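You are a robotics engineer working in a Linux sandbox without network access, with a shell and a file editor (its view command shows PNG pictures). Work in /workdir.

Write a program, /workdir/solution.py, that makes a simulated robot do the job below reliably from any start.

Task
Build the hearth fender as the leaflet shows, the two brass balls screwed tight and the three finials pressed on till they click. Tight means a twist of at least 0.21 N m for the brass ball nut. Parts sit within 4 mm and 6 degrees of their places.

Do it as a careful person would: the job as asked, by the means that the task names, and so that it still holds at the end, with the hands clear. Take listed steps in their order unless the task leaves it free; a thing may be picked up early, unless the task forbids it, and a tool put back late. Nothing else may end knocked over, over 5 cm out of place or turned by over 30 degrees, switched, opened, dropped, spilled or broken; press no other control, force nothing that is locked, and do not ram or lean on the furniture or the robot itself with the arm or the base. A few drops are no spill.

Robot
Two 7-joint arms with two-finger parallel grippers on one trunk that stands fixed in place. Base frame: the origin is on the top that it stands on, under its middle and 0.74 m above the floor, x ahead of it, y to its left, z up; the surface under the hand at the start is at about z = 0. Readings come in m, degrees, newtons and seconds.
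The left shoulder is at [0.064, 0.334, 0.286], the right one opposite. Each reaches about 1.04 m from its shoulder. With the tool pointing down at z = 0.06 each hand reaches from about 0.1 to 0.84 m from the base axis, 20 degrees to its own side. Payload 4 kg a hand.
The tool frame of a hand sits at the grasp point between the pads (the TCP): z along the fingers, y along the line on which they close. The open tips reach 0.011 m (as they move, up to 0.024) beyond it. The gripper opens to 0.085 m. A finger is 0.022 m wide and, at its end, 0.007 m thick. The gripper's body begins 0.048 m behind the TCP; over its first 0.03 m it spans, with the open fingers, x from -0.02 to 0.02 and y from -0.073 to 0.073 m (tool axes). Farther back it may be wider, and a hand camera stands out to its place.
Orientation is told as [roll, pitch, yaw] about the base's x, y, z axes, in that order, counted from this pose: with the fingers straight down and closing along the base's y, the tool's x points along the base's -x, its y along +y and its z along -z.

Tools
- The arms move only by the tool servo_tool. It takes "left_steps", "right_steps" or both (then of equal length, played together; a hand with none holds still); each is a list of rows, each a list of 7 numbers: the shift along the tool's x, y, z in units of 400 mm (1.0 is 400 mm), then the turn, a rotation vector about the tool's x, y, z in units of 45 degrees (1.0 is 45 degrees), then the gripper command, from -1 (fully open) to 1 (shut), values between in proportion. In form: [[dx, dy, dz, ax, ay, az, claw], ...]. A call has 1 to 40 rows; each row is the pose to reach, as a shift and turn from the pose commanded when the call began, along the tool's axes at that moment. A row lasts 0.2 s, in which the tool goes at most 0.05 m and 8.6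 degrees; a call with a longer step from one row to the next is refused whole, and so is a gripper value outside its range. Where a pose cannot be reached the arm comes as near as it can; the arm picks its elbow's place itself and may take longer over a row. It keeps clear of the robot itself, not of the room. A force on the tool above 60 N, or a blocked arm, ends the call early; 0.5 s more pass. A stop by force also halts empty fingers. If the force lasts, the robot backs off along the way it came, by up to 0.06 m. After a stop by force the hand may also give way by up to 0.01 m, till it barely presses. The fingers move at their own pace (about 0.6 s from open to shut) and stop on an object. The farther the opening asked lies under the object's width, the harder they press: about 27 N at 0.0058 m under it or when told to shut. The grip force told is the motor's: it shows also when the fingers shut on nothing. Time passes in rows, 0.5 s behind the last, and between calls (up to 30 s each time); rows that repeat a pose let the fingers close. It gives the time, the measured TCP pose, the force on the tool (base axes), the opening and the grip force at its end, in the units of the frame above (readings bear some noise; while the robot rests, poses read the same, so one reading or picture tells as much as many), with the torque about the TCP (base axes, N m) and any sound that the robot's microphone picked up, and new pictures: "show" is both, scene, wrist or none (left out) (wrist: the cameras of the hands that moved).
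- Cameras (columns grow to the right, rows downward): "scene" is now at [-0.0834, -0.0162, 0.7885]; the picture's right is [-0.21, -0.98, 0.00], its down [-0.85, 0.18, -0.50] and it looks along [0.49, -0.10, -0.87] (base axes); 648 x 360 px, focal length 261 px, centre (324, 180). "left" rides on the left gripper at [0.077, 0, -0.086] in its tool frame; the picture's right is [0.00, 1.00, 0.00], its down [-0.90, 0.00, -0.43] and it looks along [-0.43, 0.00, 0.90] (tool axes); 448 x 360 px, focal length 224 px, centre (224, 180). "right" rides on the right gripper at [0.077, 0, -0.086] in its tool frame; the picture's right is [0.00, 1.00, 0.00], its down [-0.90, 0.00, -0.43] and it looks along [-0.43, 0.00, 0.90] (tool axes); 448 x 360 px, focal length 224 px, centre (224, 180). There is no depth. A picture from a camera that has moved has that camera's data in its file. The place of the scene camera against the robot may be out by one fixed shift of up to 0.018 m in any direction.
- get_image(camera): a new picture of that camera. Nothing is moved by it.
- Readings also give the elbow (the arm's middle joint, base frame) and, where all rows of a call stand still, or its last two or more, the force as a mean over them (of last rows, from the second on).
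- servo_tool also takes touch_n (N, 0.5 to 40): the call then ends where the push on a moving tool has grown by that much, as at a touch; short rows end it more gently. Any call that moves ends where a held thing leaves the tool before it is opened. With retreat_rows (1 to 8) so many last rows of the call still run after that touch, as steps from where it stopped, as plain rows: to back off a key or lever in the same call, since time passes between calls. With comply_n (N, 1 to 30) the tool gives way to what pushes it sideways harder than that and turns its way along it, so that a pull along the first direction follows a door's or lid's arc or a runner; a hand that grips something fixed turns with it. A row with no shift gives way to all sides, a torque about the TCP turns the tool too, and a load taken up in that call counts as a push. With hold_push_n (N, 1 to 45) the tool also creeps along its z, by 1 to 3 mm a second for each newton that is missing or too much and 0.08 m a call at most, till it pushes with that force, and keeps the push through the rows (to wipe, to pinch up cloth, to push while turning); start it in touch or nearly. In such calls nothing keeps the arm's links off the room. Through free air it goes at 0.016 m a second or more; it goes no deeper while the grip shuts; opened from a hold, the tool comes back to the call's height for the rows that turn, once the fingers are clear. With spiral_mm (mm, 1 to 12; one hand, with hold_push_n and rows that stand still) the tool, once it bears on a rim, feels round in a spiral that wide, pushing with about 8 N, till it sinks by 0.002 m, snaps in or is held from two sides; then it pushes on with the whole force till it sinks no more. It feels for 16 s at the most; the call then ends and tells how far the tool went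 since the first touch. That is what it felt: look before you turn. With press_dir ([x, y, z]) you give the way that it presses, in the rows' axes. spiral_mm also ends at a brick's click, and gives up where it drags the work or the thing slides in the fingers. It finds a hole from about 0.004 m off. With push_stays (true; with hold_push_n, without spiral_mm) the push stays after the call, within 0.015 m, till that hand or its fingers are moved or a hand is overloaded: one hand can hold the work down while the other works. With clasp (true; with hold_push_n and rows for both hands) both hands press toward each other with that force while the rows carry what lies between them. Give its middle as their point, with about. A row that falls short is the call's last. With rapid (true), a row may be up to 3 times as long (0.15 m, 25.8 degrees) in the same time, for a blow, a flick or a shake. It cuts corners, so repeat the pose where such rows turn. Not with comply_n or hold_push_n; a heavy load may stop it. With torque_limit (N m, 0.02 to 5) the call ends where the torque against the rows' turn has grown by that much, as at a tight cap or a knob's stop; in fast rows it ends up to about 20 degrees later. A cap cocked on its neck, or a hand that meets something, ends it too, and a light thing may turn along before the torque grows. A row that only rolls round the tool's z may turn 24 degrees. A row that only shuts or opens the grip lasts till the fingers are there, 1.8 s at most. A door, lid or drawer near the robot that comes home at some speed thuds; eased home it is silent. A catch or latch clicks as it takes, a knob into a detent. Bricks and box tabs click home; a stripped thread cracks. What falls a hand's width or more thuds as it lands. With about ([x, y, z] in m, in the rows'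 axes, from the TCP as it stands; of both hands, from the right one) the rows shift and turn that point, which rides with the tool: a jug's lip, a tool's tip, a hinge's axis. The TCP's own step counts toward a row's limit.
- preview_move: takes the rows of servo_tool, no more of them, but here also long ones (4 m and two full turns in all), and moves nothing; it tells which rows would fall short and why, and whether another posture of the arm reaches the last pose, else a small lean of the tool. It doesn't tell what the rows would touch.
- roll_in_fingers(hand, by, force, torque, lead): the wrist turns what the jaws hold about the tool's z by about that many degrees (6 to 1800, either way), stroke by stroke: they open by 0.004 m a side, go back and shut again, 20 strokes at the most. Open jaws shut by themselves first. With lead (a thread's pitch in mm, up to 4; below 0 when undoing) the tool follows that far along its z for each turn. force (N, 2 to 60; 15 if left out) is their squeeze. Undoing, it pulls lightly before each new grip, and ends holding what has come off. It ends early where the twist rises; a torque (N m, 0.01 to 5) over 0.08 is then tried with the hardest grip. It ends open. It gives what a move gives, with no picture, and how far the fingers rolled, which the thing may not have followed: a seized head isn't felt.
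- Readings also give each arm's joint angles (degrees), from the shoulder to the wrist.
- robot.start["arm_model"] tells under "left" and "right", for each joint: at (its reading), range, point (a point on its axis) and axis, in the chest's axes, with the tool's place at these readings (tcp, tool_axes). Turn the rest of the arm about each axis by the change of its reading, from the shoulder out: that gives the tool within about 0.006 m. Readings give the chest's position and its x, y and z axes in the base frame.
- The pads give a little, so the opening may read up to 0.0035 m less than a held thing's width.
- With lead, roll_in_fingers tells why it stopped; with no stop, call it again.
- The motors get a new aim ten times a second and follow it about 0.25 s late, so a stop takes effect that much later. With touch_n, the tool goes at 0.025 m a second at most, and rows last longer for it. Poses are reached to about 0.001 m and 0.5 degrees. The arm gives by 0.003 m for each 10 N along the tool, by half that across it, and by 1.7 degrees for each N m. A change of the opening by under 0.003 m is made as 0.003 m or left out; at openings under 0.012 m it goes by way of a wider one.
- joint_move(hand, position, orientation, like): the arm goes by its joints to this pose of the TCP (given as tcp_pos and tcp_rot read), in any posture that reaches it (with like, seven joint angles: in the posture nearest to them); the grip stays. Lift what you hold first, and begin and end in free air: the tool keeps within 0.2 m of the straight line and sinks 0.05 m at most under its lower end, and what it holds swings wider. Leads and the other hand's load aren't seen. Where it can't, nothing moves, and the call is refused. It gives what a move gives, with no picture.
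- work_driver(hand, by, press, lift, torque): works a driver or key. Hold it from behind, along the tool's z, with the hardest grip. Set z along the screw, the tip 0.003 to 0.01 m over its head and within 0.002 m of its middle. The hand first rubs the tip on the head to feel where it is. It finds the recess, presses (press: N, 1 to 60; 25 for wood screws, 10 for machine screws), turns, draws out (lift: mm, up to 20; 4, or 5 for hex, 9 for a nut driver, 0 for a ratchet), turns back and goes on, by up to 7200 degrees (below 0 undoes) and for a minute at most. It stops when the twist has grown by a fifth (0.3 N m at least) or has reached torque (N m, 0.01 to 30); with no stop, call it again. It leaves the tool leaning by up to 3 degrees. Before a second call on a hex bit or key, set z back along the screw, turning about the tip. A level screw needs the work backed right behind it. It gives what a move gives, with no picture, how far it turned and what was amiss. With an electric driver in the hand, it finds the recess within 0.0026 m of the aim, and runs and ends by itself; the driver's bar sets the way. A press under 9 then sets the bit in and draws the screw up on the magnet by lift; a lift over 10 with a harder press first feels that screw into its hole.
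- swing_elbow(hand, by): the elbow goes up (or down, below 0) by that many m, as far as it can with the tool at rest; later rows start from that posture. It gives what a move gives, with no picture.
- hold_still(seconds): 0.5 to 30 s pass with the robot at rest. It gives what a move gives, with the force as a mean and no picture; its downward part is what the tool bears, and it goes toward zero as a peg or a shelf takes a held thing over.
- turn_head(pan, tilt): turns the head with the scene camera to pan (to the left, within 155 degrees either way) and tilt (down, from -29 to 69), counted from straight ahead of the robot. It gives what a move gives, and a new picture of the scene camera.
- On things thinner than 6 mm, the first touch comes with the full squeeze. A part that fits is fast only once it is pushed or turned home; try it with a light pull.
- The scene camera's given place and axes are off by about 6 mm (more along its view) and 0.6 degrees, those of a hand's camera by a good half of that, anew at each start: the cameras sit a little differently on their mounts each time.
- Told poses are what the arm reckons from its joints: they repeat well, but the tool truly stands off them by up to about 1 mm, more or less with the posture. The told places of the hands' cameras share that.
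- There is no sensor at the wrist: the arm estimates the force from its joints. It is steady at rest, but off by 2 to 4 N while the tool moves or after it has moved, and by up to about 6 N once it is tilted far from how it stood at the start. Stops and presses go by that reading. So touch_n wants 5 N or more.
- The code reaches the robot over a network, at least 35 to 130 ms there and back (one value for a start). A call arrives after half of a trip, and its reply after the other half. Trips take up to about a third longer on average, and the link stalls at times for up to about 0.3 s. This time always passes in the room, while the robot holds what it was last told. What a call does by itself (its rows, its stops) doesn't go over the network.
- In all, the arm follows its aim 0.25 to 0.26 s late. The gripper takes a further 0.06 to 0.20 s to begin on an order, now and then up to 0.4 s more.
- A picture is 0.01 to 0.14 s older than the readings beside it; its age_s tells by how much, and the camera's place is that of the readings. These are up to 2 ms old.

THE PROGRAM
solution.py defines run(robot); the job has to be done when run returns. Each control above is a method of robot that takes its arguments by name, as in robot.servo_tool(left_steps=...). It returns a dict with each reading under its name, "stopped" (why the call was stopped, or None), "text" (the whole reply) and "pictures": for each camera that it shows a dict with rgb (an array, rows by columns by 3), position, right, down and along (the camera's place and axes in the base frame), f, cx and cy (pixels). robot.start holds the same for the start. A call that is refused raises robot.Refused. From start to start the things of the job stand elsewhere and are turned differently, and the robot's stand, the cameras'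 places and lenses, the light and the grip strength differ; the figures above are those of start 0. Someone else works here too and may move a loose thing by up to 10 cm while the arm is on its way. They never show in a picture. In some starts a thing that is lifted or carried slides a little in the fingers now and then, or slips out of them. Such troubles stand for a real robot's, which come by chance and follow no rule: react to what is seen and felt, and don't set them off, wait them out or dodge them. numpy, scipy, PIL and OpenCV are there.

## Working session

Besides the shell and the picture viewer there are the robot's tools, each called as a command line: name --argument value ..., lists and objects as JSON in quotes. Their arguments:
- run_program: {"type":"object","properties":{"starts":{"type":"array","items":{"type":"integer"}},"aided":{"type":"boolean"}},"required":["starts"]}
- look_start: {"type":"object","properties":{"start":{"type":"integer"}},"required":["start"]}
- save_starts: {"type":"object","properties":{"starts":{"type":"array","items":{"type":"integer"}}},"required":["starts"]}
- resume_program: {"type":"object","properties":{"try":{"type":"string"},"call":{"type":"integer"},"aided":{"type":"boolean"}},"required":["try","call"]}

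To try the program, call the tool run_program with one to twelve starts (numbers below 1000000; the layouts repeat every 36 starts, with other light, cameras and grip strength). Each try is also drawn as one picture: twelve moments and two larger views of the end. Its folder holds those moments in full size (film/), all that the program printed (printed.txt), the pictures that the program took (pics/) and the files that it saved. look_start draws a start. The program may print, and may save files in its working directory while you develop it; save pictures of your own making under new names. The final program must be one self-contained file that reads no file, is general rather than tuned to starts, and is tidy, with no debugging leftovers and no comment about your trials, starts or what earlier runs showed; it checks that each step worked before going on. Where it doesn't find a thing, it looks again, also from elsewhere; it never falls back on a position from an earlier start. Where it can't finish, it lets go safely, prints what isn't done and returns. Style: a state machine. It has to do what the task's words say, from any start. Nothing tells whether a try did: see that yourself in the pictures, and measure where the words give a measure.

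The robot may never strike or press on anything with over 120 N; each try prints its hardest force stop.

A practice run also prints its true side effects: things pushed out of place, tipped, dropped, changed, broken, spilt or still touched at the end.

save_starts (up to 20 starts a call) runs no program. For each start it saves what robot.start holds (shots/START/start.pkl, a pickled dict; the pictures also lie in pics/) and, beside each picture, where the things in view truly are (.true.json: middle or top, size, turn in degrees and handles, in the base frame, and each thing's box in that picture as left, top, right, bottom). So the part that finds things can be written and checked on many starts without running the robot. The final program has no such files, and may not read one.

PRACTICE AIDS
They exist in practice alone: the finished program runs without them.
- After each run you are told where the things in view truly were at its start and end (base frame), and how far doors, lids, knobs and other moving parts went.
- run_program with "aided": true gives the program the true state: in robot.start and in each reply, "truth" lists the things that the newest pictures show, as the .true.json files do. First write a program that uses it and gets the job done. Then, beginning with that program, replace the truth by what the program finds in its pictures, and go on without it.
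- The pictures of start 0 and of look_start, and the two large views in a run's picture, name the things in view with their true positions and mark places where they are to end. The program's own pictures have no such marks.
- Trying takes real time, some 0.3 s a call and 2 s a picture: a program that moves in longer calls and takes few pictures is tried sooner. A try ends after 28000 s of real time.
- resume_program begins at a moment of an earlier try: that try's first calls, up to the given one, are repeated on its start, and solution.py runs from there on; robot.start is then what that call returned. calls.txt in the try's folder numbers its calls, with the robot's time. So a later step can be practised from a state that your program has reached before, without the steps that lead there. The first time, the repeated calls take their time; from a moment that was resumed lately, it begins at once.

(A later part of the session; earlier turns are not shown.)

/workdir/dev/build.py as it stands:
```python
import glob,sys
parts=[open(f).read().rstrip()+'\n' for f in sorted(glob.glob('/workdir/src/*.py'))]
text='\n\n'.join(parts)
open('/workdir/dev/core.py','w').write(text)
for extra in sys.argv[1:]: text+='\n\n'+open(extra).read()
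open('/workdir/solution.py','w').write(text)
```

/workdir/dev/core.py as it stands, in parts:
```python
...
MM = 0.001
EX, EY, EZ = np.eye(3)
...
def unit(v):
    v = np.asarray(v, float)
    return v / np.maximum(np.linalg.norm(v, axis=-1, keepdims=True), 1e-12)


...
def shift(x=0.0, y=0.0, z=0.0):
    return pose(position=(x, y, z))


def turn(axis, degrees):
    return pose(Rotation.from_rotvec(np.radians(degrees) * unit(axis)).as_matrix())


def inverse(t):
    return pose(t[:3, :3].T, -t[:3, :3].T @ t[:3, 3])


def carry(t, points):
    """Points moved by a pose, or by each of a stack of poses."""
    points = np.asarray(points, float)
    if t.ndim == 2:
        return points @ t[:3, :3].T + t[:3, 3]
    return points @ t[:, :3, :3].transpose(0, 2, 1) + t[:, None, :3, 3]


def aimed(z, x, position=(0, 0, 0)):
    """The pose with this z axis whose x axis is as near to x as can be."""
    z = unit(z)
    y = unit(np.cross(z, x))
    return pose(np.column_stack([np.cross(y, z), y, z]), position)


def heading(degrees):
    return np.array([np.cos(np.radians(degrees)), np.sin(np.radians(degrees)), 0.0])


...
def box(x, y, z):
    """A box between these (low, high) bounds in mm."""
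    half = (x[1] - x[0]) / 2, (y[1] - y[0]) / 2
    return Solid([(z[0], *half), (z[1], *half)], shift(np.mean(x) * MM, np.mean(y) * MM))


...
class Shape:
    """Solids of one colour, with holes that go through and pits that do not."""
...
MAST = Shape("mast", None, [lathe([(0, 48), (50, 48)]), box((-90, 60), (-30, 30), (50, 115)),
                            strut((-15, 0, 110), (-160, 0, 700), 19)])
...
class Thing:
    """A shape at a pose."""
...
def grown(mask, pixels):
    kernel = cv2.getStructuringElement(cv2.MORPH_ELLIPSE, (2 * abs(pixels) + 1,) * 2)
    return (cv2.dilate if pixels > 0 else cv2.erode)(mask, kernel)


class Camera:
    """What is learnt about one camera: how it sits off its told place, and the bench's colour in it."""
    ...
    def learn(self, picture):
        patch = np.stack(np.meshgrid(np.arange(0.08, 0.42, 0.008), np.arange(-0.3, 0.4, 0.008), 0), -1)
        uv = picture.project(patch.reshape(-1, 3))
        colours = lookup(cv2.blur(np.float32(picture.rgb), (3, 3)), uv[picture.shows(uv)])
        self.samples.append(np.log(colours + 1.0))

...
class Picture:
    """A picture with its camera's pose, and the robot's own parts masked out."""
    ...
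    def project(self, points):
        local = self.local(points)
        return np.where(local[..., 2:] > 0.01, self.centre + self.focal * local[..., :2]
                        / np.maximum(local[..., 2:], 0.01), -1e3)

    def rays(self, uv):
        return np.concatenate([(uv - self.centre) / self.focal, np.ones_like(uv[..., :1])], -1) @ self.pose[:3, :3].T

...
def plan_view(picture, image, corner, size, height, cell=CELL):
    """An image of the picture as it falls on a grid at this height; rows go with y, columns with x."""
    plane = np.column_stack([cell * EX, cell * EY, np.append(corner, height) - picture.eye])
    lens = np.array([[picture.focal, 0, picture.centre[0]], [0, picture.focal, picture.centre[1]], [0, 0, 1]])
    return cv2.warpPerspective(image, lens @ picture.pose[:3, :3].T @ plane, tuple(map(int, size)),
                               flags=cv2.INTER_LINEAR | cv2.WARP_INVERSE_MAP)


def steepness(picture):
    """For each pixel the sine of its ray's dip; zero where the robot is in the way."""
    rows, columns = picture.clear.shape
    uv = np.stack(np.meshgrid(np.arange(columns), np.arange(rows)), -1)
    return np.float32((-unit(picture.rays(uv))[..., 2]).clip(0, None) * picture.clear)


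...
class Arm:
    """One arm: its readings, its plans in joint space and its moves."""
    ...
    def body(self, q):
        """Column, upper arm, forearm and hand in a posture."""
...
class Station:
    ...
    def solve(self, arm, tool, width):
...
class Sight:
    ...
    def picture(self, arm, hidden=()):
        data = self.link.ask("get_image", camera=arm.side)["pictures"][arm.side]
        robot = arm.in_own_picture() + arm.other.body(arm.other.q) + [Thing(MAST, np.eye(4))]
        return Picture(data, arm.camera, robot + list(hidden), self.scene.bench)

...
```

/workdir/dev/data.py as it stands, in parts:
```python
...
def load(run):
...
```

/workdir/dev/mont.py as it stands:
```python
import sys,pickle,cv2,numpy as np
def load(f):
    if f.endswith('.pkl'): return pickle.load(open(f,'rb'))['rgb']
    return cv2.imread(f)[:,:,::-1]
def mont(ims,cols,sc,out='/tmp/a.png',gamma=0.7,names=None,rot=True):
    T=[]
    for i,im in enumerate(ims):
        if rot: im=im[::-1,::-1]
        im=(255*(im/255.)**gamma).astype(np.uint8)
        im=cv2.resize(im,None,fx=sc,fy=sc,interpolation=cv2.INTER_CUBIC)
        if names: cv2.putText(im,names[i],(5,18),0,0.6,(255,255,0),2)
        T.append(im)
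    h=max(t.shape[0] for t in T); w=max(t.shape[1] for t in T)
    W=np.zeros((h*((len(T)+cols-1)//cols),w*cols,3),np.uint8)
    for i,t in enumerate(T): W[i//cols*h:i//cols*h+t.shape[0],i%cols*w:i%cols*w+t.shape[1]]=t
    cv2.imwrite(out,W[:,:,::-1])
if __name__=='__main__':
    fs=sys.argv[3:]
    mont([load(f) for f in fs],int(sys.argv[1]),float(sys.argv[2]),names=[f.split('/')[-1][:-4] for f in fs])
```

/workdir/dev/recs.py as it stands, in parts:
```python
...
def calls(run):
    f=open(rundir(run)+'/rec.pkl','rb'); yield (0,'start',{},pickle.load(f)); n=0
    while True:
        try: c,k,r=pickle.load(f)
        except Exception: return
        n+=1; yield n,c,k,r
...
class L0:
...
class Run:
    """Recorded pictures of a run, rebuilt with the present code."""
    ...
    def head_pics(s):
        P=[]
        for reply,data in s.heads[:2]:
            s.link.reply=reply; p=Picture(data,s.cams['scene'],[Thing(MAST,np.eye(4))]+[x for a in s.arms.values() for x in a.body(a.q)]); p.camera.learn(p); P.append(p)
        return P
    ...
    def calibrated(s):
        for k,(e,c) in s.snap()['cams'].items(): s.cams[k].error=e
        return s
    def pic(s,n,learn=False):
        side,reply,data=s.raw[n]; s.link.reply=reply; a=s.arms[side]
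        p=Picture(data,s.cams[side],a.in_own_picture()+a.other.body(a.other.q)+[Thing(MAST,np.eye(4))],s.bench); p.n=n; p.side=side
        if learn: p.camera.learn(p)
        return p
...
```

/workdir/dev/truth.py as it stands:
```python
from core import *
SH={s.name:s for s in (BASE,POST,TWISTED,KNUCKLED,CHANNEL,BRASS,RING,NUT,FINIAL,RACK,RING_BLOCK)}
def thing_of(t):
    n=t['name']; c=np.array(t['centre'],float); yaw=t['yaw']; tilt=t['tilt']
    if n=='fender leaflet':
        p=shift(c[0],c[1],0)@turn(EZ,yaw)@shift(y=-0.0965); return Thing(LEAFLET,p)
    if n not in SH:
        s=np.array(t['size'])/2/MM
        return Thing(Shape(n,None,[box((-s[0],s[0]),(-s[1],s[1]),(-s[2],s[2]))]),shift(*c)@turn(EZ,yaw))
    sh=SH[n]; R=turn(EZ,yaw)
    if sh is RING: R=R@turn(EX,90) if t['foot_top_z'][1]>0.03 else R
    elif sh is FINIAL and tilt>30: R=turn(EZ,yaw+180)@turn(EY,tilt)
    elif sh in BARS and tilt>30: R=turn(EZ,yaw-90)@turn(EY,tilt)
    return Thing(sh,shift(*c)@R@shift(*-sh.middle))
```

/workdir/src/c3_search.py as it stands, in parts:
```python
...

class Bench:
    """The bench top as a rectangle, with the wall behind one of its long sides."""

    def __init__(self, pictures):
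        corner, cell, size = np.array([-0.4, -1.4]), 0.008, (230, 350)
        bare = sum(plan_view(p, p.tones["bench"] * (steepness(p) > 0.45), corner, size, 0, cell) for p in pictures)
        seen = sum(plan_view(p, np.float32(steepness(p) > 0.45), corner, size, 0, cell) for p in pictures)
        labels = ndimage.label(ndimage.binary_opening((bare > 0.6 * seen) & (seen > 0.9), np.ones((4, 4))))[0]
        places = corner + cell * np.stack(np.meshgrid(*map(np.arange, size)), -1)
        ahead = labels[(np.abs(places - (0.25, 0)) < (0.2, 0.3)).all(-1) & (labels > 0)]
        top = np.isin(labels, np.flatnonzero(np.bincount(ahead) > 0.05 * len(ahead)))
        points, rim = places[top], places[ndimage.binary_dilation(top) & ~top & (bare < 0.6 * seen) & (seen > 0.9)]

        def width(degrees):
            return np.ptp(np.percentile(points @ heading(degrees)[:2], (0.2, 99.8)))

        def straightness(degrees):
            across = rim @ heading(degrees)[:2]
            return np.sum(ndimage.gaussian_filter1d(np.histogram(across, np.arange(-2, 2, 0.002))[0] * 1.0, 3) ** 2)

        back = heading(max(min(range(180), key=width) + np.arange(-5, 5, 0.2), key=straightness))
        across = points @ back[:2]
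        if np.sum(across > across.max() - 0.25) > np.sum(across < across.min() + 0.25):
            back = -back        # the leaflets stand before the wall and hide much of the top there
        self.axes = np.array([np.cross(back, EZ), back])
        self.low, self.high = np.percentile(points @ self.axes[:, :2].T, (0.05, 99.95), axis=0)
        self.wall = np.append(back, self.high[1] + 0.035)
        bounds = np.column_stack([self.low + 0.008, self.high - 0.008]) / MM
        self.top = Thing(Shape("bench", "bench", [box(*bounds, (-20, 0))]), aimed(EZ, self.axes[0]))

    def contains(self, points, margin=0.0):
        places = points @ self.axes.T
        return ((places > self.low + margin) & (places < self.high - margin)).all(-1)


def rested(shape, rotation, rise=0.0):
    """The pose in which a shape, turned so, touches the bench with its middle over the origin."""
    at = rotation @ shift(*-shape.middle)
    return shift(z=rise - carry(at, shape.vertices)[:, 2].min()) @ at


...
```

```bash
cd /workdir && cat > dev/heads.py <<'E'
import sys; sys.path[:0]=['/workdir/dev']
from recs import *
import os
def all_heads():
    f='/tmp/w/heads.pkl'
    if not os.path.exists(f):
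        out={}
        for d in sorted(glob.glob('/workdir/runs/00[89]*/data.pkl')):
            D=pickle.load(open(d,'rb')); out[d.split('/')[-2]]=(D['start'],[(s['reply'],s['pic']) for s in D['shots'][:2]])
        for d in sorted(glob.glob('/workdir/runs/0[1-9][0-9]*/rec.pkl')):
            k=d.split('/')[-2]
            if int(k[:3])<15: continue
            R=Run(k,30); st=next(calls(k))[3]; out[k]=(st,R.heads[:2])
        for k,(st,h) in out.items(): st.pop('pictures',None)
        pickle.dump(out,open(f,'wb'))
    for k,(st,h) in pickle.load(open(f,'rb')).items():
        link=L0(st); A=Arm(link,'left'),Arm(link,'right'); cam=Camera(); P=[]
        for reply,data in h:
            link.reply=reply; p=Picture(data,cam,[Thing(MAST,np.eye(4))]+[x for a in A for x in a.body(a.q)]); cam.learn(p); P.append(p)
        yield k,P
E
mkdir -p /tmp/w; cat > /tmp/w/h1.py <<'E'
import sys; sys.path[:0]=['/workdir/dev']
from heads import *
ims=[];names=[]
for k,P in all_heads():
    corner, cell, size = np.array([-0.5, -1.4]), 0.008, (250, 350)
    w=[np.float32(steepness(p)>0.4) for p in P]
    num=sum(plan_view(p,np.float32(p.rgb)*x[...,None],corner,size,0,cell) for p,x in zip(P,w)); den=sum(plan_view(p,x,corner,size,0,cell) for p,x in zip(P,w))
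    im=np.uint8((num/(den[...,None]+1e-3)).clip(0,255)); ims.append(im.transpose(1,0,2)[::-1,::-1]); names.append(k[4:])
mont(ims,5,1.0,rot=False,names=names,gamma=0.6)
E
python3 /tmp/w/h1.py
```

```text
(no output)
```

View /tmp/a.png

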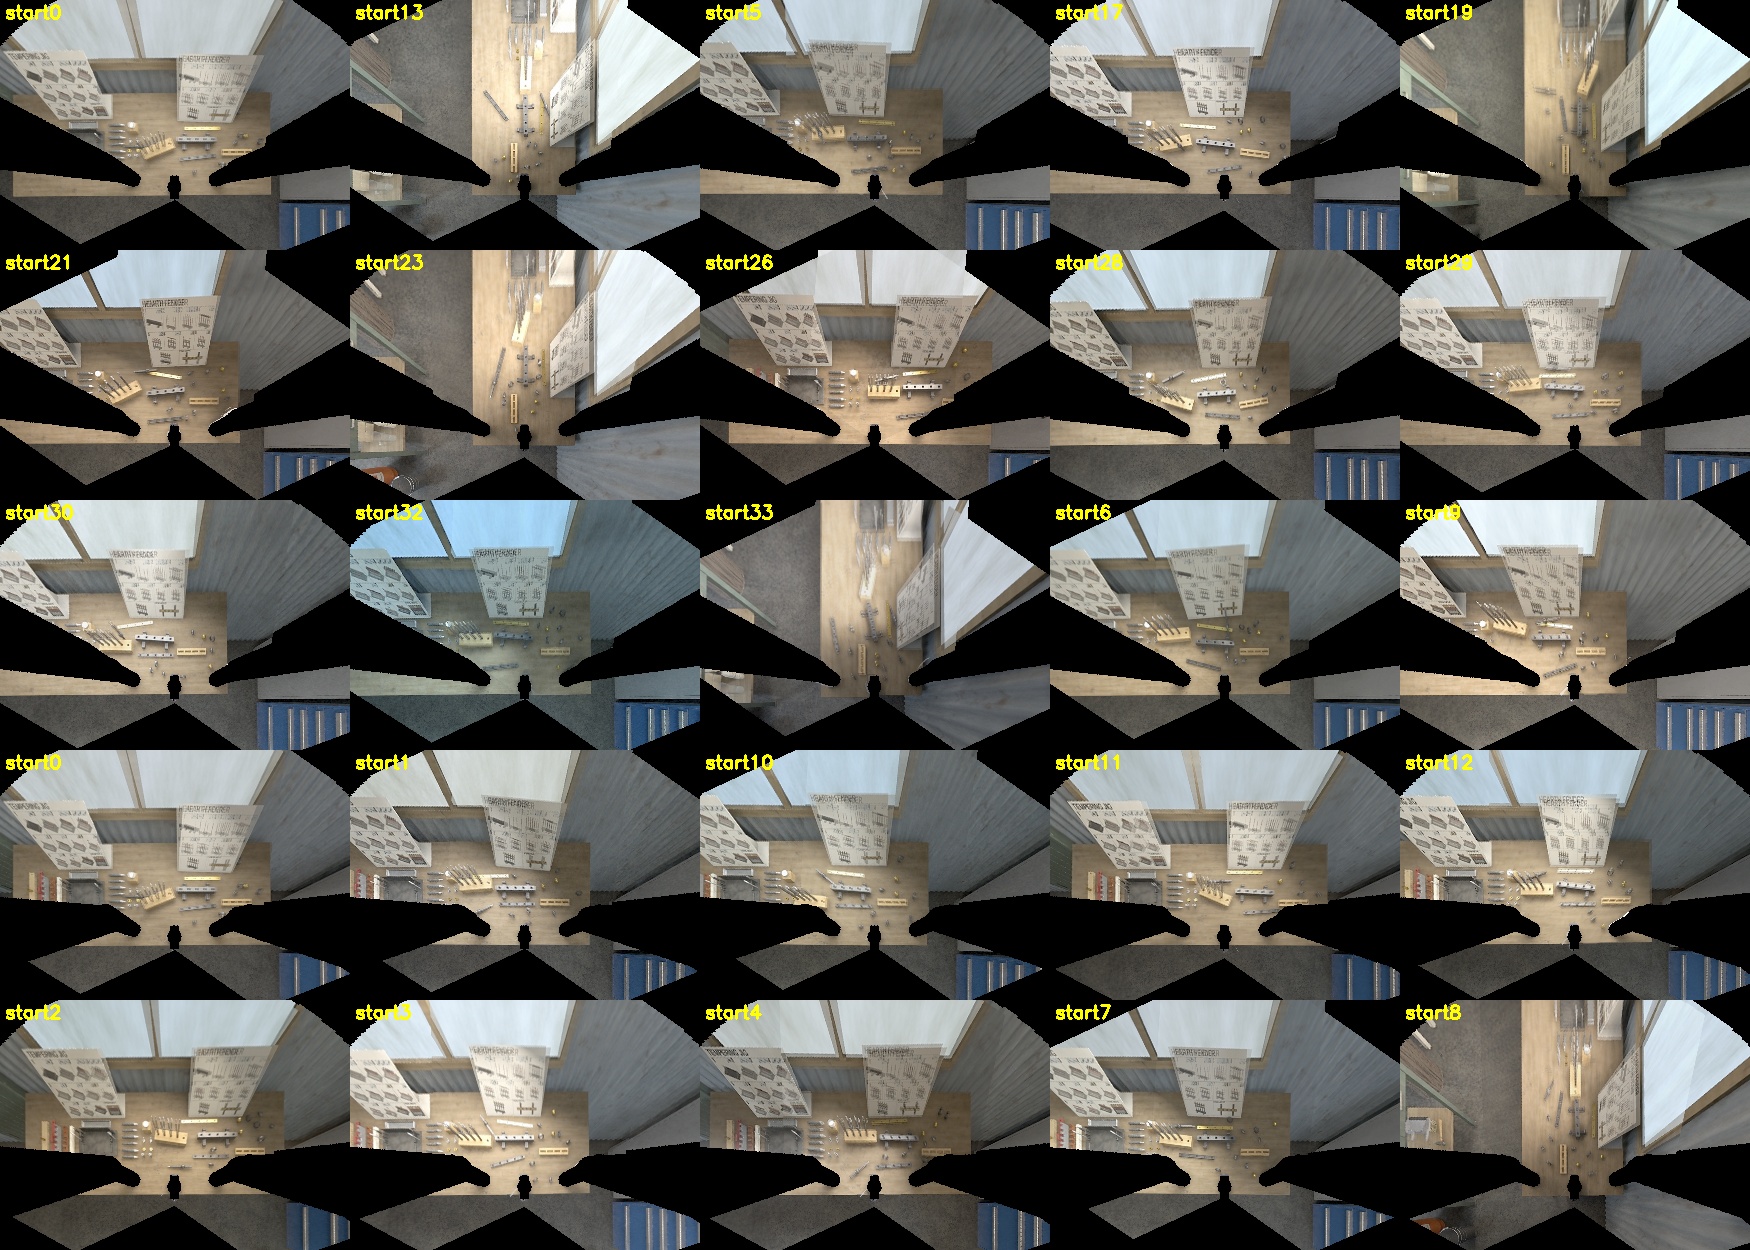

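```bash
cd /workdir && grep -n -B12 -A6 "stopped" runs/015_start8/log.txt | cut -c1-220 | head -60; cat > /tmp/w/h2.py <<'E'
import sys; sys.path[:0]=['/workdir/dev']
from recs import *
R=Run('015_start8',200)
ims=[R.heads[0][1]['rgb']]
best=[]
for n,(side,reply,data) in R.raw.items():
    best.append((data['along'][1]+3*data['position'][1],n))
for _,n in sorted(best)[:5]:
    ims.append(R.raw[n][2]['rgb']); print(n,np.round(R.raw[n][2]['position'],3),np.round(R.raw[n][2]['along'],2))
mont([np.array(i) for i in ims],3,1.0,rot=False,gamma=0.6)
E
python3 /tmp/w/h2.py
```

```text
172-  #143 pic right
173-  TRUE over collared post in tool [-0.3, -1.1, -2.2] tilt 0 believed 0 gap 0.0121
174-  fender True [0.75, 403.0] [2.0, 0.3, 0.0] [0.0, 0.0, 0.4] err [1.1, 1.6, 0.0]
175-  #144 servo r t398 [0.3952, -0.0332, 0.4074] [-0.4, 35.1, -177.4] F [0.1, -1.5, -2.6] g 0.0121  
176-  #145 servo r t406 [0.3961, -0.0338, 0.2245] [0.2, 35.1, -177.1] F [-0.8, -0.5, -0.9] g 0.0121 {'touch_n': 10} 
177-  #146 pic right
178-  TRUE over collared post in tool [-0.6, -0.8, -2.3] tilt 0 believed 0 gap 0.0121
179-  fender True [0.66, 313.0] [0.7, -1.3, 0.0] [0.0, 0.0, -0.0] err [1.9, 0.3, 0.0]
180-== insert cpu 117 real 599
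181-  #147 servo r t407 [0.3961, -0.0346, 0.225] [0.1, 35.1, -177.2] F [-0.3, -0.3, -0.6] g 0.0121  
182-  #148 servo r t409 [0.3972, -0.0346, 0.2123] [-0.5, 35.0, -177.6] F [-1.3, -1.2, -1.4] g 0.0121 {'touch_n': 8} 
183-  #149 servo r t409 [0.3964, -0.0344, 0.2117] [0.2, 35.0, -177.7] F [-1.4, -0.4, -1.6] g 0.0121 {'touch_n': 8} 
184:  #150 servo r t413 [0.3958, -0.0338, 0.1789] [0.2, 34.9, -177.2] F [-0.3, -1.9, 0.4] g 0.0121 {'touch_n': 8} stopped in row 13 (right hand): TOUCH
185-  height -1.1
186-  #151 pic right
187-  TRUE before release collared post in tool [-0.4, -0.8, -1.6] tilt 0 believed 0 gap 0.0121
188-== release cpu 117 real 607
189-  #152 servo r t414 [0.3961, -0.0338, 0.1788] [0.2, 34.9, -177.2] F [0.2, -1.5, 1.2] g 0.0285  
190-  #153 servo r t418 [0.3556, -0.036, 0.2365] [0.1, 34.9, -177.2] F [0.4, -1.4, -3.5] g 0.0285 {'touch_n': 15} 
--
225-  load mid [-0.1, -0.9, -0.1] rot [0.2, -0.1, 0.5] err [-218.7, 44.6, 235.7]
226-  #179 servo l t461 [0.6311, -0.0242, 0.388] [0.9, 54.9, -176.5] F [1.9, -0.4, -3.7] g 0.0121  
227-  #180 pic left
228-  fender True [0.63, 33.0] [-0.4, 0.5, 0.0] [0.0, 0.0, 0.8] err [1.4, 0.8, 0.0]
229-  #181 servo l t462 [0.6304, -0.0224, 0.3891] [1.0, 55.3, -175.5] F [0.8, -1.4, -5.1] g 0.0121  
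230-  #182 servo l t470 [0.6296, -0.0212, 0.2061] [0.8, 54.9, -175.7] F [0.9, -0.9, -4.0] g 0.0121 {'touch_n': 10} 
231-  #183 pic left
232-  fender True [0.41, 10.0] [0.0, 0.1, 0.0] [0.0, 0.0, 0.1] err [1.4, 0.9, 0.0]
233-== insert cpu 118 real 674
234-  #184 servo l t471 [0.6298, -0.0222, 0.2066] [0.9, 55.3, -175.5] F [0.6, -1.2, -3.9] g 0.0121  
235-  #185 servo l t472 [0.6307, -0.0212, 0.1952] [0.9, 55.3, -175.6] F [1.5, -1.2, -2.3] g 0.0121 {'touch_n': 8} 
236-  #186 servo l t473 [0.6296, -0.0215, 0.1927] [1.3, 54.9, -175.5] F [1.7, -0.8, -2.0] g 0.0121 {'touch_n': 8} 
237:  #187 servo l t475 [0.6307, -0.022, 0.1798] [1.4, 55.0, -175.6] F [0.0, -1.1, -0.6] g 0.0121 {'touch_n': 8} stopped in row 8 (left hand): TOUCH
238-  #188 servo l t477 [0.6318, -0.0216, 0.1794] [1.8, 55.5, -175.1] F [-1.3, 1.5, 11.8] g 0.0121 {'hold_push_n': 14} 
239-  #189 servo l t493 [0.6329, -0.0217, 0.1792] [1.3, 55.1, -175.4] F [2.0, -1.4, 4.1] g 0.0121 {'hold_push_n': 10, 'spiral_mm': 4} the left tool went since the first touch: [0.0011, -0.0002, -0.0004]
240-  height 17.4
241-== withdraw cpu 118 real 709
242-  #190 servo l t502 [0.6326, -0.0212, 0.3842] [1.2, 54.9, -175.6] F [0.9, -0.3, -3.5] g 0.0121 {'touch_n': 25} 
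243-== bring cpu 118 real 722
--
250-  load mid [-0.1, 0.1, -0.1] rot [0.2, -0.1, 0.6] err [-219.5, 45.2, 235.0]
251-  #197 servo l t507 [0.63, -0.021, 0.3877] [2.0, 55.1, -174.8] F [0.9, 0.3, -3.8] g 0.0121  
252-  #198 pic left
253-  fender True [0.68, 32.0] [-0.4, -0.4, 0.0] [0.0, 0.0, 0.1] err [1.0, 0.4, 0.0]
254-  #199 servo l t508 [0.6301, -0.0211, 0.3899] [2.1, 55.1, -174.2] F [1.1, -0.3, -4.7] g 0.0121  
255-  #200 servo l t516 [0.6305, -0.0212, 0.2063] [2.1, 55.4, -174.5] F [0.8, 0.3, -2.8] g 0.0121 {'touch_n': 10} 
256-  #201 pic left
257-  fender True [0.47, 16.0] [0.5, -0.0, 0.0] [0.0, 0.0, 0.6] err [1.5, 0.4, 0.0]
258-== insert cpu 118 real 742
259-  #202 servo l t517 [0.6296, -0.0204, 0.2055] [2.2, 55.3, -173.6] F [0.6, 1.8, -1.3] g 0.0121  
260-  #203 servo l t519 [0.6305, -0.0198, 0.1947] [2.2, 55.3, -173.6] F [-0.2, -0.2, -1.2] g 0.0121 {'touch_n': 8} 
261-  #204 servo l t520 [0.6299, -0.0205, 0.1932] [2.2, 55.3, -173.6] F [0.9, 0.0, -4.1] g 0.0121 {'touch_n': 8} 
262:  #205 servo l t522 [0.6304, -0.021, 0.1792] [2.2, 55.2, -173.9] F [2.5, -0.5, -1.4] g 0.0121 {'touch_n': 8} stopped in row 8 (left hand): TOUCH
263-  #206 servo l t524 [0.6318, -0.0206, 0.1791] [2.7, 55.6, -173.6] F [-0.4, 0.3, 12.5] g 0.0121 {'hold_push_n': 14} 
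264-  #207 servo l t540 [0.6329, -0.0207, 0.1793] [2.2, 54.9, -174.0] F [-1.3, 0.1, 5.5] g 0.0121 {'hold_push_n': 10, 'spiral_mm': 4} the left tool went since the first touch: [0.0011, -0.0003, 0.0001]
265-  height 17.5
266-== withdraw cpu 118 real 774
267-  #208 servo l t549 [0.632, -0.0214, 0.3831] [2.1, 54.7, -174.1] F [1.3, -0.5, -3.5] g 0.0121 {'touch_n': 25} 
268-== bring cpu 118 real 785
--
111 [ 0.143 -0.066  0.191] [ 0.43 -0.74 -0.52]
105 [ 0.418 -0.097  0.22 ] [ 0.6  -0.35 -0.72]
29 [ 0.16  -0.121  0.44 ] [-0.46 -0.26 -0.85]
27 [ 0.286 -0.191  0.439] [-0.24  0.   -0.97]
23 [ 0.786 -0.187  0.439] [-0.24 -0.   -0.97]
```

View /tmp/a.png

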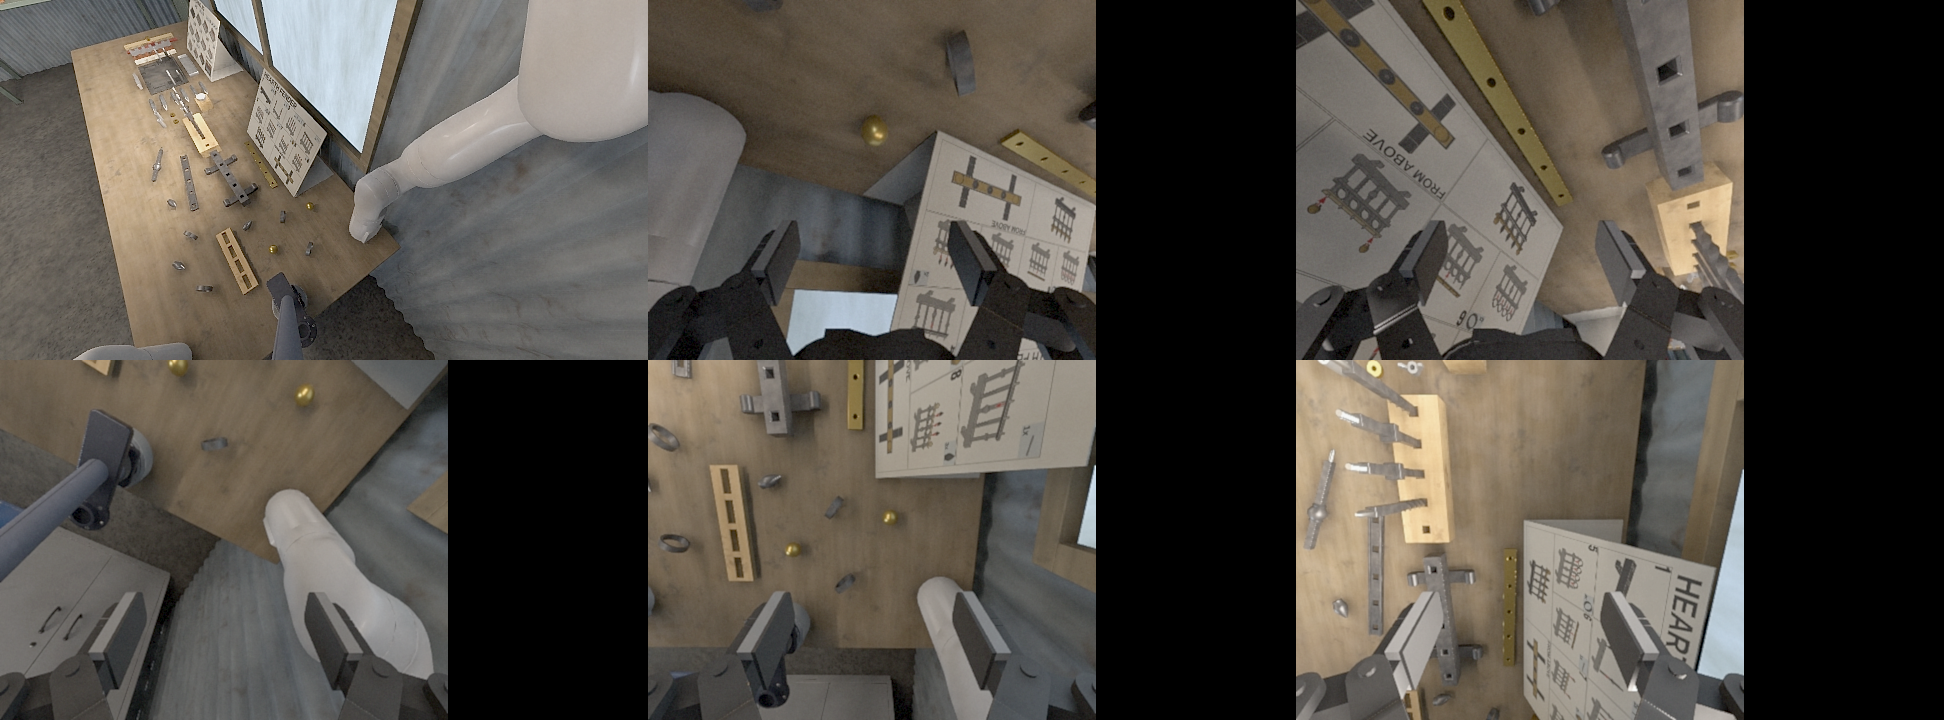

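```bash
cd /workdir && cat > /tmp/w/h3.py <<'E'
import sys; sys.path[:0]=['/workdir/dev']
from recs import *
R=Run('015_start8',200).calibrated()
H=R.head_pics()[0]; a=R.pic(27); b=R.pic(29); c=R.pic(111); d=R.pic(23)
def tri(obs):
    A=np.zeros((3,3));B=np.zeros(3)
    for p,uv in obs:
        r=unit(p.rays(np.array(uv,float))); M=np.eye(3)-np.outer(r,r); A+=M;B+=M@p.eye
    x=np.linalg.solve(A,B); return x.round(3),[ (p.project(x)-uv).round(1).tolist() for p,uv in obs]
print(tri([(a,(388,203)),(b,(408,149)),(H,(362,171))]))
print(tri([(a,(388,203)),(b,(408,149))]))
def on(p,uv,z=0): r=p.rays(np.array(uv,float)); return (p.eye+r*(z-p.eye[2])/r[2]).round(3)
print('edge',on(a,(331,200)),on(d,(335,60)),on(H,(400,245)),on(H,(345,180)))
print('pane corner',tri([(a,(428,184)),(H,(363,149))]))
# the frame's upright in the head picture, on planes y
for uv in [(362,171),(372,163),(417,10),(409,10),(396,10)]:
    r=H.rays(np.array(uv,float)); print(uv,[(H.eye+r*(y-H.eye[1])/r[1]).round(3).tolist() for y in(-0.39,-0.42)])
mont([H.rgb[0:260,280:480],a.rgb[60:300,280:448],b.rgb[40:260,260:448]],3,3.0,rot=False,gamma=0.6)
E
python3 /tmp/w/h3.py; grep -n -i "setback" -B3 runs/015_start8/log.txt | cut -c1-250 | tail -30
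```

```text
(array([ 0.187, -0.407,  0.144]), [[-3.6, 1.6], [6.7, -2.3], [0.9, 0.8]])
(array([ 0.181, -0.429,  0.118]), [[-1.1, -0.6], [0.6, 0.9]])
edge [ 0.143 -0.404  0.   ] [ 0.901 -0.38   0.   ] [-0.059 -0.394  0.   ] [ 0.26  -0.401  0.   ]
pane corner (array([ 0.23 , -0.428,  0.193]), [[13.2, -0.6], [-1.6, 2.8]])
(362, 171) [[0.178, -0.39, 0.174], [0.202, -0.42, 0.12]]
(372, 163) [[0.149, -0.39, 0.25], [0.171, -0.42, 0.203]]
(417, 10) [[0.152, -0.39, 0.636], [0.174, -0.42, 0.622]]
(409, 10) [[0.166, -0.39, 0.631], [0.189, -0.42, 0.617]]
(396, 10) [[0.192, -0.39, 0.623], [0.217, -0.42, 0.608]]
290-  height 17.1
291-== withdraw cpu 118 real 838
292-  #226 servo l t596 [0.6335, -0.0202, 0.3832] [2.6, 55.2, -173.2] F [1.4, -1.2, -4.0] g 0.0121 {'touch_n': 25} 
293:!! SETBACK the collared post does not go in
294:PRINT Setback: the collared post does not go in
--
695-  #503 joint r t1121 [0.1377, -0.1192, 0.3398] [0.2, 11.5, 90.0] F [3.9, -1.2, 0.8] g 0.085  
696-  #504 pic right
697-  #505 joint r t1127 [0.4846, -0.0422, 0.4327] [8.4, -31.7, 71.4] F [0.4, -2.6, 0.2] g 0.0846  the right upper arm leant on something, up to 65 N / hardest press of base, trunk or arm so far: 63 N / stops so far: 1 / stopped (right hand): the arm
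698:!! SETBACK the right arm was stopped on its way: stopped (right hand): the arm was blocked (upper arm on something outside); the commanded pose is now the measured one
699:PRINT Setback: the right arm was stopped on its way: stopped (right hand): the arm was blocked (upper arm on something outside); the commanded pose is now the measured one
```

View /tmp/a.png

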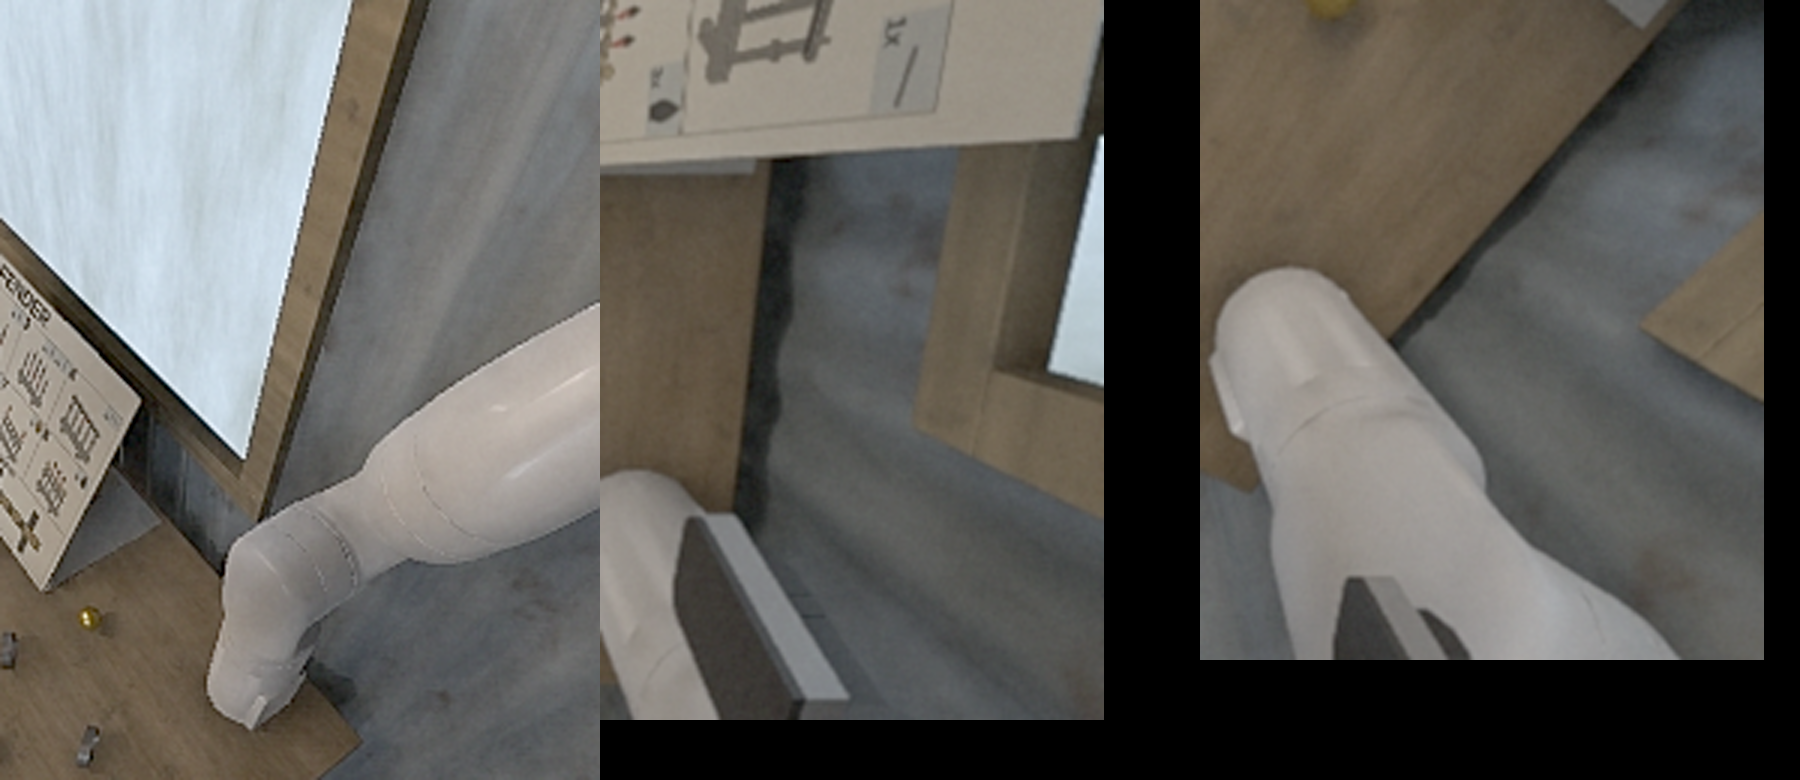

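```bash
cd /workdir && python3 - <<'E'
import re
s=open('src/c3_search.py').read()
a=s.index('class Bench:'); b=s.index('def rested(')
new='''class Bench:
    """The bench top: a rectangle under the robot that is warmer in hue than the floor and the walls."""
    LENGTH, WIDTH, STEP = 2.07, 0.815, 0.008

    def __init__(self, pictures):
        places, slopes = (np.vstack(rows) for rows in zip(*map(self.edges, pictures)))
        across = max((heading(degrees) for degrees in np.arange(0, 180, 0.4)),
                     key=lambda way: self.borders(places, slopes, way, self.WIDTH)[0])
        self.axes = np.array([np.cross(across, EZ), across])
        sides = self.borders(places, slopes, across, self.WIDTH)[1]
        inside = np.abs(places @ across[:2] - sides.mean()) < self.WIDTH / 2
        ends = self.borders(places[inside], slopes[inside], self.axes[0], self.LENGTH)[1]
        self.low, self.high = np.column_stack([ends, sides])
        frame = aimed(EZ, self.axes[0])
        bounds = np.column_stack([self.low + 0.008, self.high - 0.008]) / MM
        self.top = Thing(Shape("bench", "bench", [box(*bounds, (-20, 0))]), frame)
        wall = Shape("wall with window", None, [box((-1600, 1600), (45, 400), (-700, 1600)),
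                                                box((200 - self.LENGTH / 2 / MM, self.LENGTH / 2 / MM - 200),
                                                    (-8, 400), (90, 1600))])
        self.walls = [Thing(wall, frame @ shift(ends.mean(), side) @ turn(EZ, 180 * (side < 0)))
                      for side in sides if abs(side) > 0.2]

    def edges(self, picture):
        """Places at the bench's height where the hue changes, and toward where it gets warmer."""
        corner, size = np.array([-0.5, -1.8]), (300, 450)
        logs = np.log(cv2.GaussianBlur(np.float32(picture.rgb), (0, 0), 1) + 4)
        warmth, seen = (plan_view(picture, image, corner, size, 0, self.STEP)
                        for image in (logs[..., 0] - logs[..., 2], np.float32(steepness(picture) > 0.38)))
        slopes = np.dstack(np.gradient(cv2.GaussianBlur(warmth, (0, 0), 1))[::-1])
        strength = np.linalg.norm(slopes, axis=-1)
        rows, columns = np.nonzero((grown(seen, -4) > 0.99) & (strength > 0.008))
        return corner + self.STEP * np.column_stack([columns, rows]), (slopes / (strength[..., None] + 0.03))[rows, columns]

    def borders(self, places, slopes, way, span):
        """The best pair of edges across a way, span apart and on both sides of the robot; first its score."""
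        count = int(2.2 / self.STEP)
        bins = np.round(places @ way[:2] / self.STEP).astype(int).clip(-count, count) + count
        weights = slopes @ way[:2] * (unit(slopes) @ way[:2]) ** 6
        profile = ndimage.gaussian_filter1d(np.bincount(bins, weights, 2 * count + 1), 1)
        low, high = np.arange(-count, 0)[:, None], np.arange(1, count + 1)
        scores = np.sqrt(profile[low + count].clip(2, None)) + np.sqrt((-profile[high + count]).clip(2, None))
        scores -= ((high - low) * self.STEP / span - 1) ** 2 / 0.025 ** 2
        row, column = np.unravel_index(scores.argmax(), scores.shape)
        return scores.max(), self.STEP * np.array([low[row, 0], high[column]])

    def contains(self, points, margin=0.0):
        places = points @ self.axes.T
        return ((places > self.low + margin) & (places < self.high - margin)).all(-1)

    def keep_wall_behind(self, leaflet):
        """Till a leaflet shows where the wall is, one is taken to be on each side that is not the robot's."""
        self.walls = [min(self.walls, key=lambda wall: abs(carry(inverse(wall.pose), leaflet.middle)[1]))]


'''
open('src/c3_search.py','w').write(s[:a]+new+s[b:])
E
python3 dev/build.py; cat > /tmp/w/h1.py <<'E'
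import sys,time; sys.path[:0]=['/workdir/dev']
from heads import *
ims=[];names=[]
for k,P in all_heads():
    t0=time.time(); b=Bench(P); dt=time.time()-t0
    corner, cell, size = np.array([-0.5, -1.7]), 0.01, (200, 340)
    w=[np.float32(steepness(p)>0.38) for p in P]
    num=sum(plan_view(p,np.float32(p.rgb)*x[...,None],corner,size,0,cell) for p,x in zip(P,w)); den=sum(plan_view(p,x,corner,size,0,cell) for p,x in zip(P,w))
    im=np.uint8((num/(den[...,None]+1e-3)).clip(0,255))
    c=np.array([[b.low[0],b.low[1]],[b.high[0],b.low[1]],[b.high[0],b.high[1]],[b.low[0],b.high[1]]])@b.axes[:,:2]
    cv2.polylines(im,[np.int32((c-corner)/cell*8)],True,(255,0,0),1,shift=3)
    ims.append(im.transpose(1,0,2)[::-1,::-1]); names.append(k[4:]); print(k,b.axes[1].round(3),b.low.round(3),b.high.round(3),(b.high-b.low).round(3),len(b.walls),'%.1fs'%dt)
mont(ims,5,1.0,rot=False,names=names,gamma=0.6)
E
python3 /tmp/w/h1.py
```

```text
008_start0 [1.    0.007 0.   ] [-1.296 -0.072] [0.776 0.752] [2.072 0.824] 1 1.7s
008_start13 [0.014 1.    0.   ] [-0.064 -0.408] [2.008 0.432] [2.072 0.84 ] 2 2.1s
008_start5 [1.    0.007 0.   ] [-1.56  -0.048] [0.544 0.776] [2.104 0.824] 1 2.0s
009_start17 [-1.     0.007  0.   ] [-0.52  -0.768] [1.56  0.056] [2.08  0.824] 1 2.3s
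009_start19 [0. 1. 0.] [-0.08  -0.416] [1.992 0.4  ] [2.072 0.816] 2 1.9s
009_start21 [-1.     0.014  0.   ] [-0.504 -0.76 ] [1.568 0.064] [2.072 0.824] 1 1.5s
009_start23 [0. 1. 0.] [-0.072 -0.408] [2.    0.416] [2.072 0.824] 2 2.3s
009_start26 [-1.     0.007  0.   ] [-0.928 -0.768] [1.168 0.056] [2.096 0.824] 1 1.6s
009_start28 [1.    0.007 0.   ] [-1.536 -0.064] [0.528 0.752] [2.064 0.816] 1 1.9s
009_start29 [-1.     0.007  0.   ] [-0.536 -0.76 ] [1.536 0.064] [2.072 0.824] 1 1.9s
009_start30 [-1.     0.007  0.   ] [-0.416 -0.752] [1.64  0.072] [2.056 0.824] 1 2.1s
009_start32 [1.    0.007 0.   ] [-1.544 -0.064] [0.528 0.76 ] [2.072 0.824] 1 1.9s
009_start33 [0. 1. 0.] [-0.08  -0.392] [1.992 0.432] [2.072 0.824] 2 1.8s
009_start6 [1.    0.007 0.   ] [-1.552 -0.064] [0.52 0.76] [2.072 0.824] 1 1.8s
009_start9 [-1.     0.014  0.   ] [-0.408 -0.76 ] [1.68  0.072] [2.088 0.832] 1 1.9s
015_start0 [1.    0.007 0.   ] [-1.296 -0.072] [0.768 0.752] [2.064 0.824] 1 2.0s
015_start1 [-1.     0.007  0.   ] [-0.52 -0.76] [1.568 0.064] [2.088 0.824] 1 2.3s
015_start10 [-1.     0.014  0.   ] [-0.424 -0.76 ] [1.672 0.064] [2.096 0.824] 1 2.3s
015_start11 [1. 0. 0.] [-1.232 -0.064] [0.824 0.752] [2.056 0.816] 1 1.9s
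015_start12 [1.    0.007 0.   ] [-1.496 -0.048] [0.608 0.776] [2.104 0.824] 1 2.1s
015_start2 [1.    0.007 0.   ] [-1.2   -0.064] [0.88 0.76] [2.08  0.824] 1 2.2s
015_start3 [1.    0.007 0.   ] [-1.568 -0.064] [0.512 0.76 ] [2.08  0.824] 1 2.5s
015_start4 [-1.     0.007  0.   ] [-0.768 -0.76 ] [1.32  0.064] [2.088 0.824] 1 2.3s
015_start7 [-1.     0.007  0.   ] [-0.52 -0.76] [1.544 0.056] [2.064 0.816] 1 1.9s
015_start8 [0. 1. 0.] [-0.08 -0.4 ] [1.992 0.424] [2.072 0.824] 2 2.3s
```

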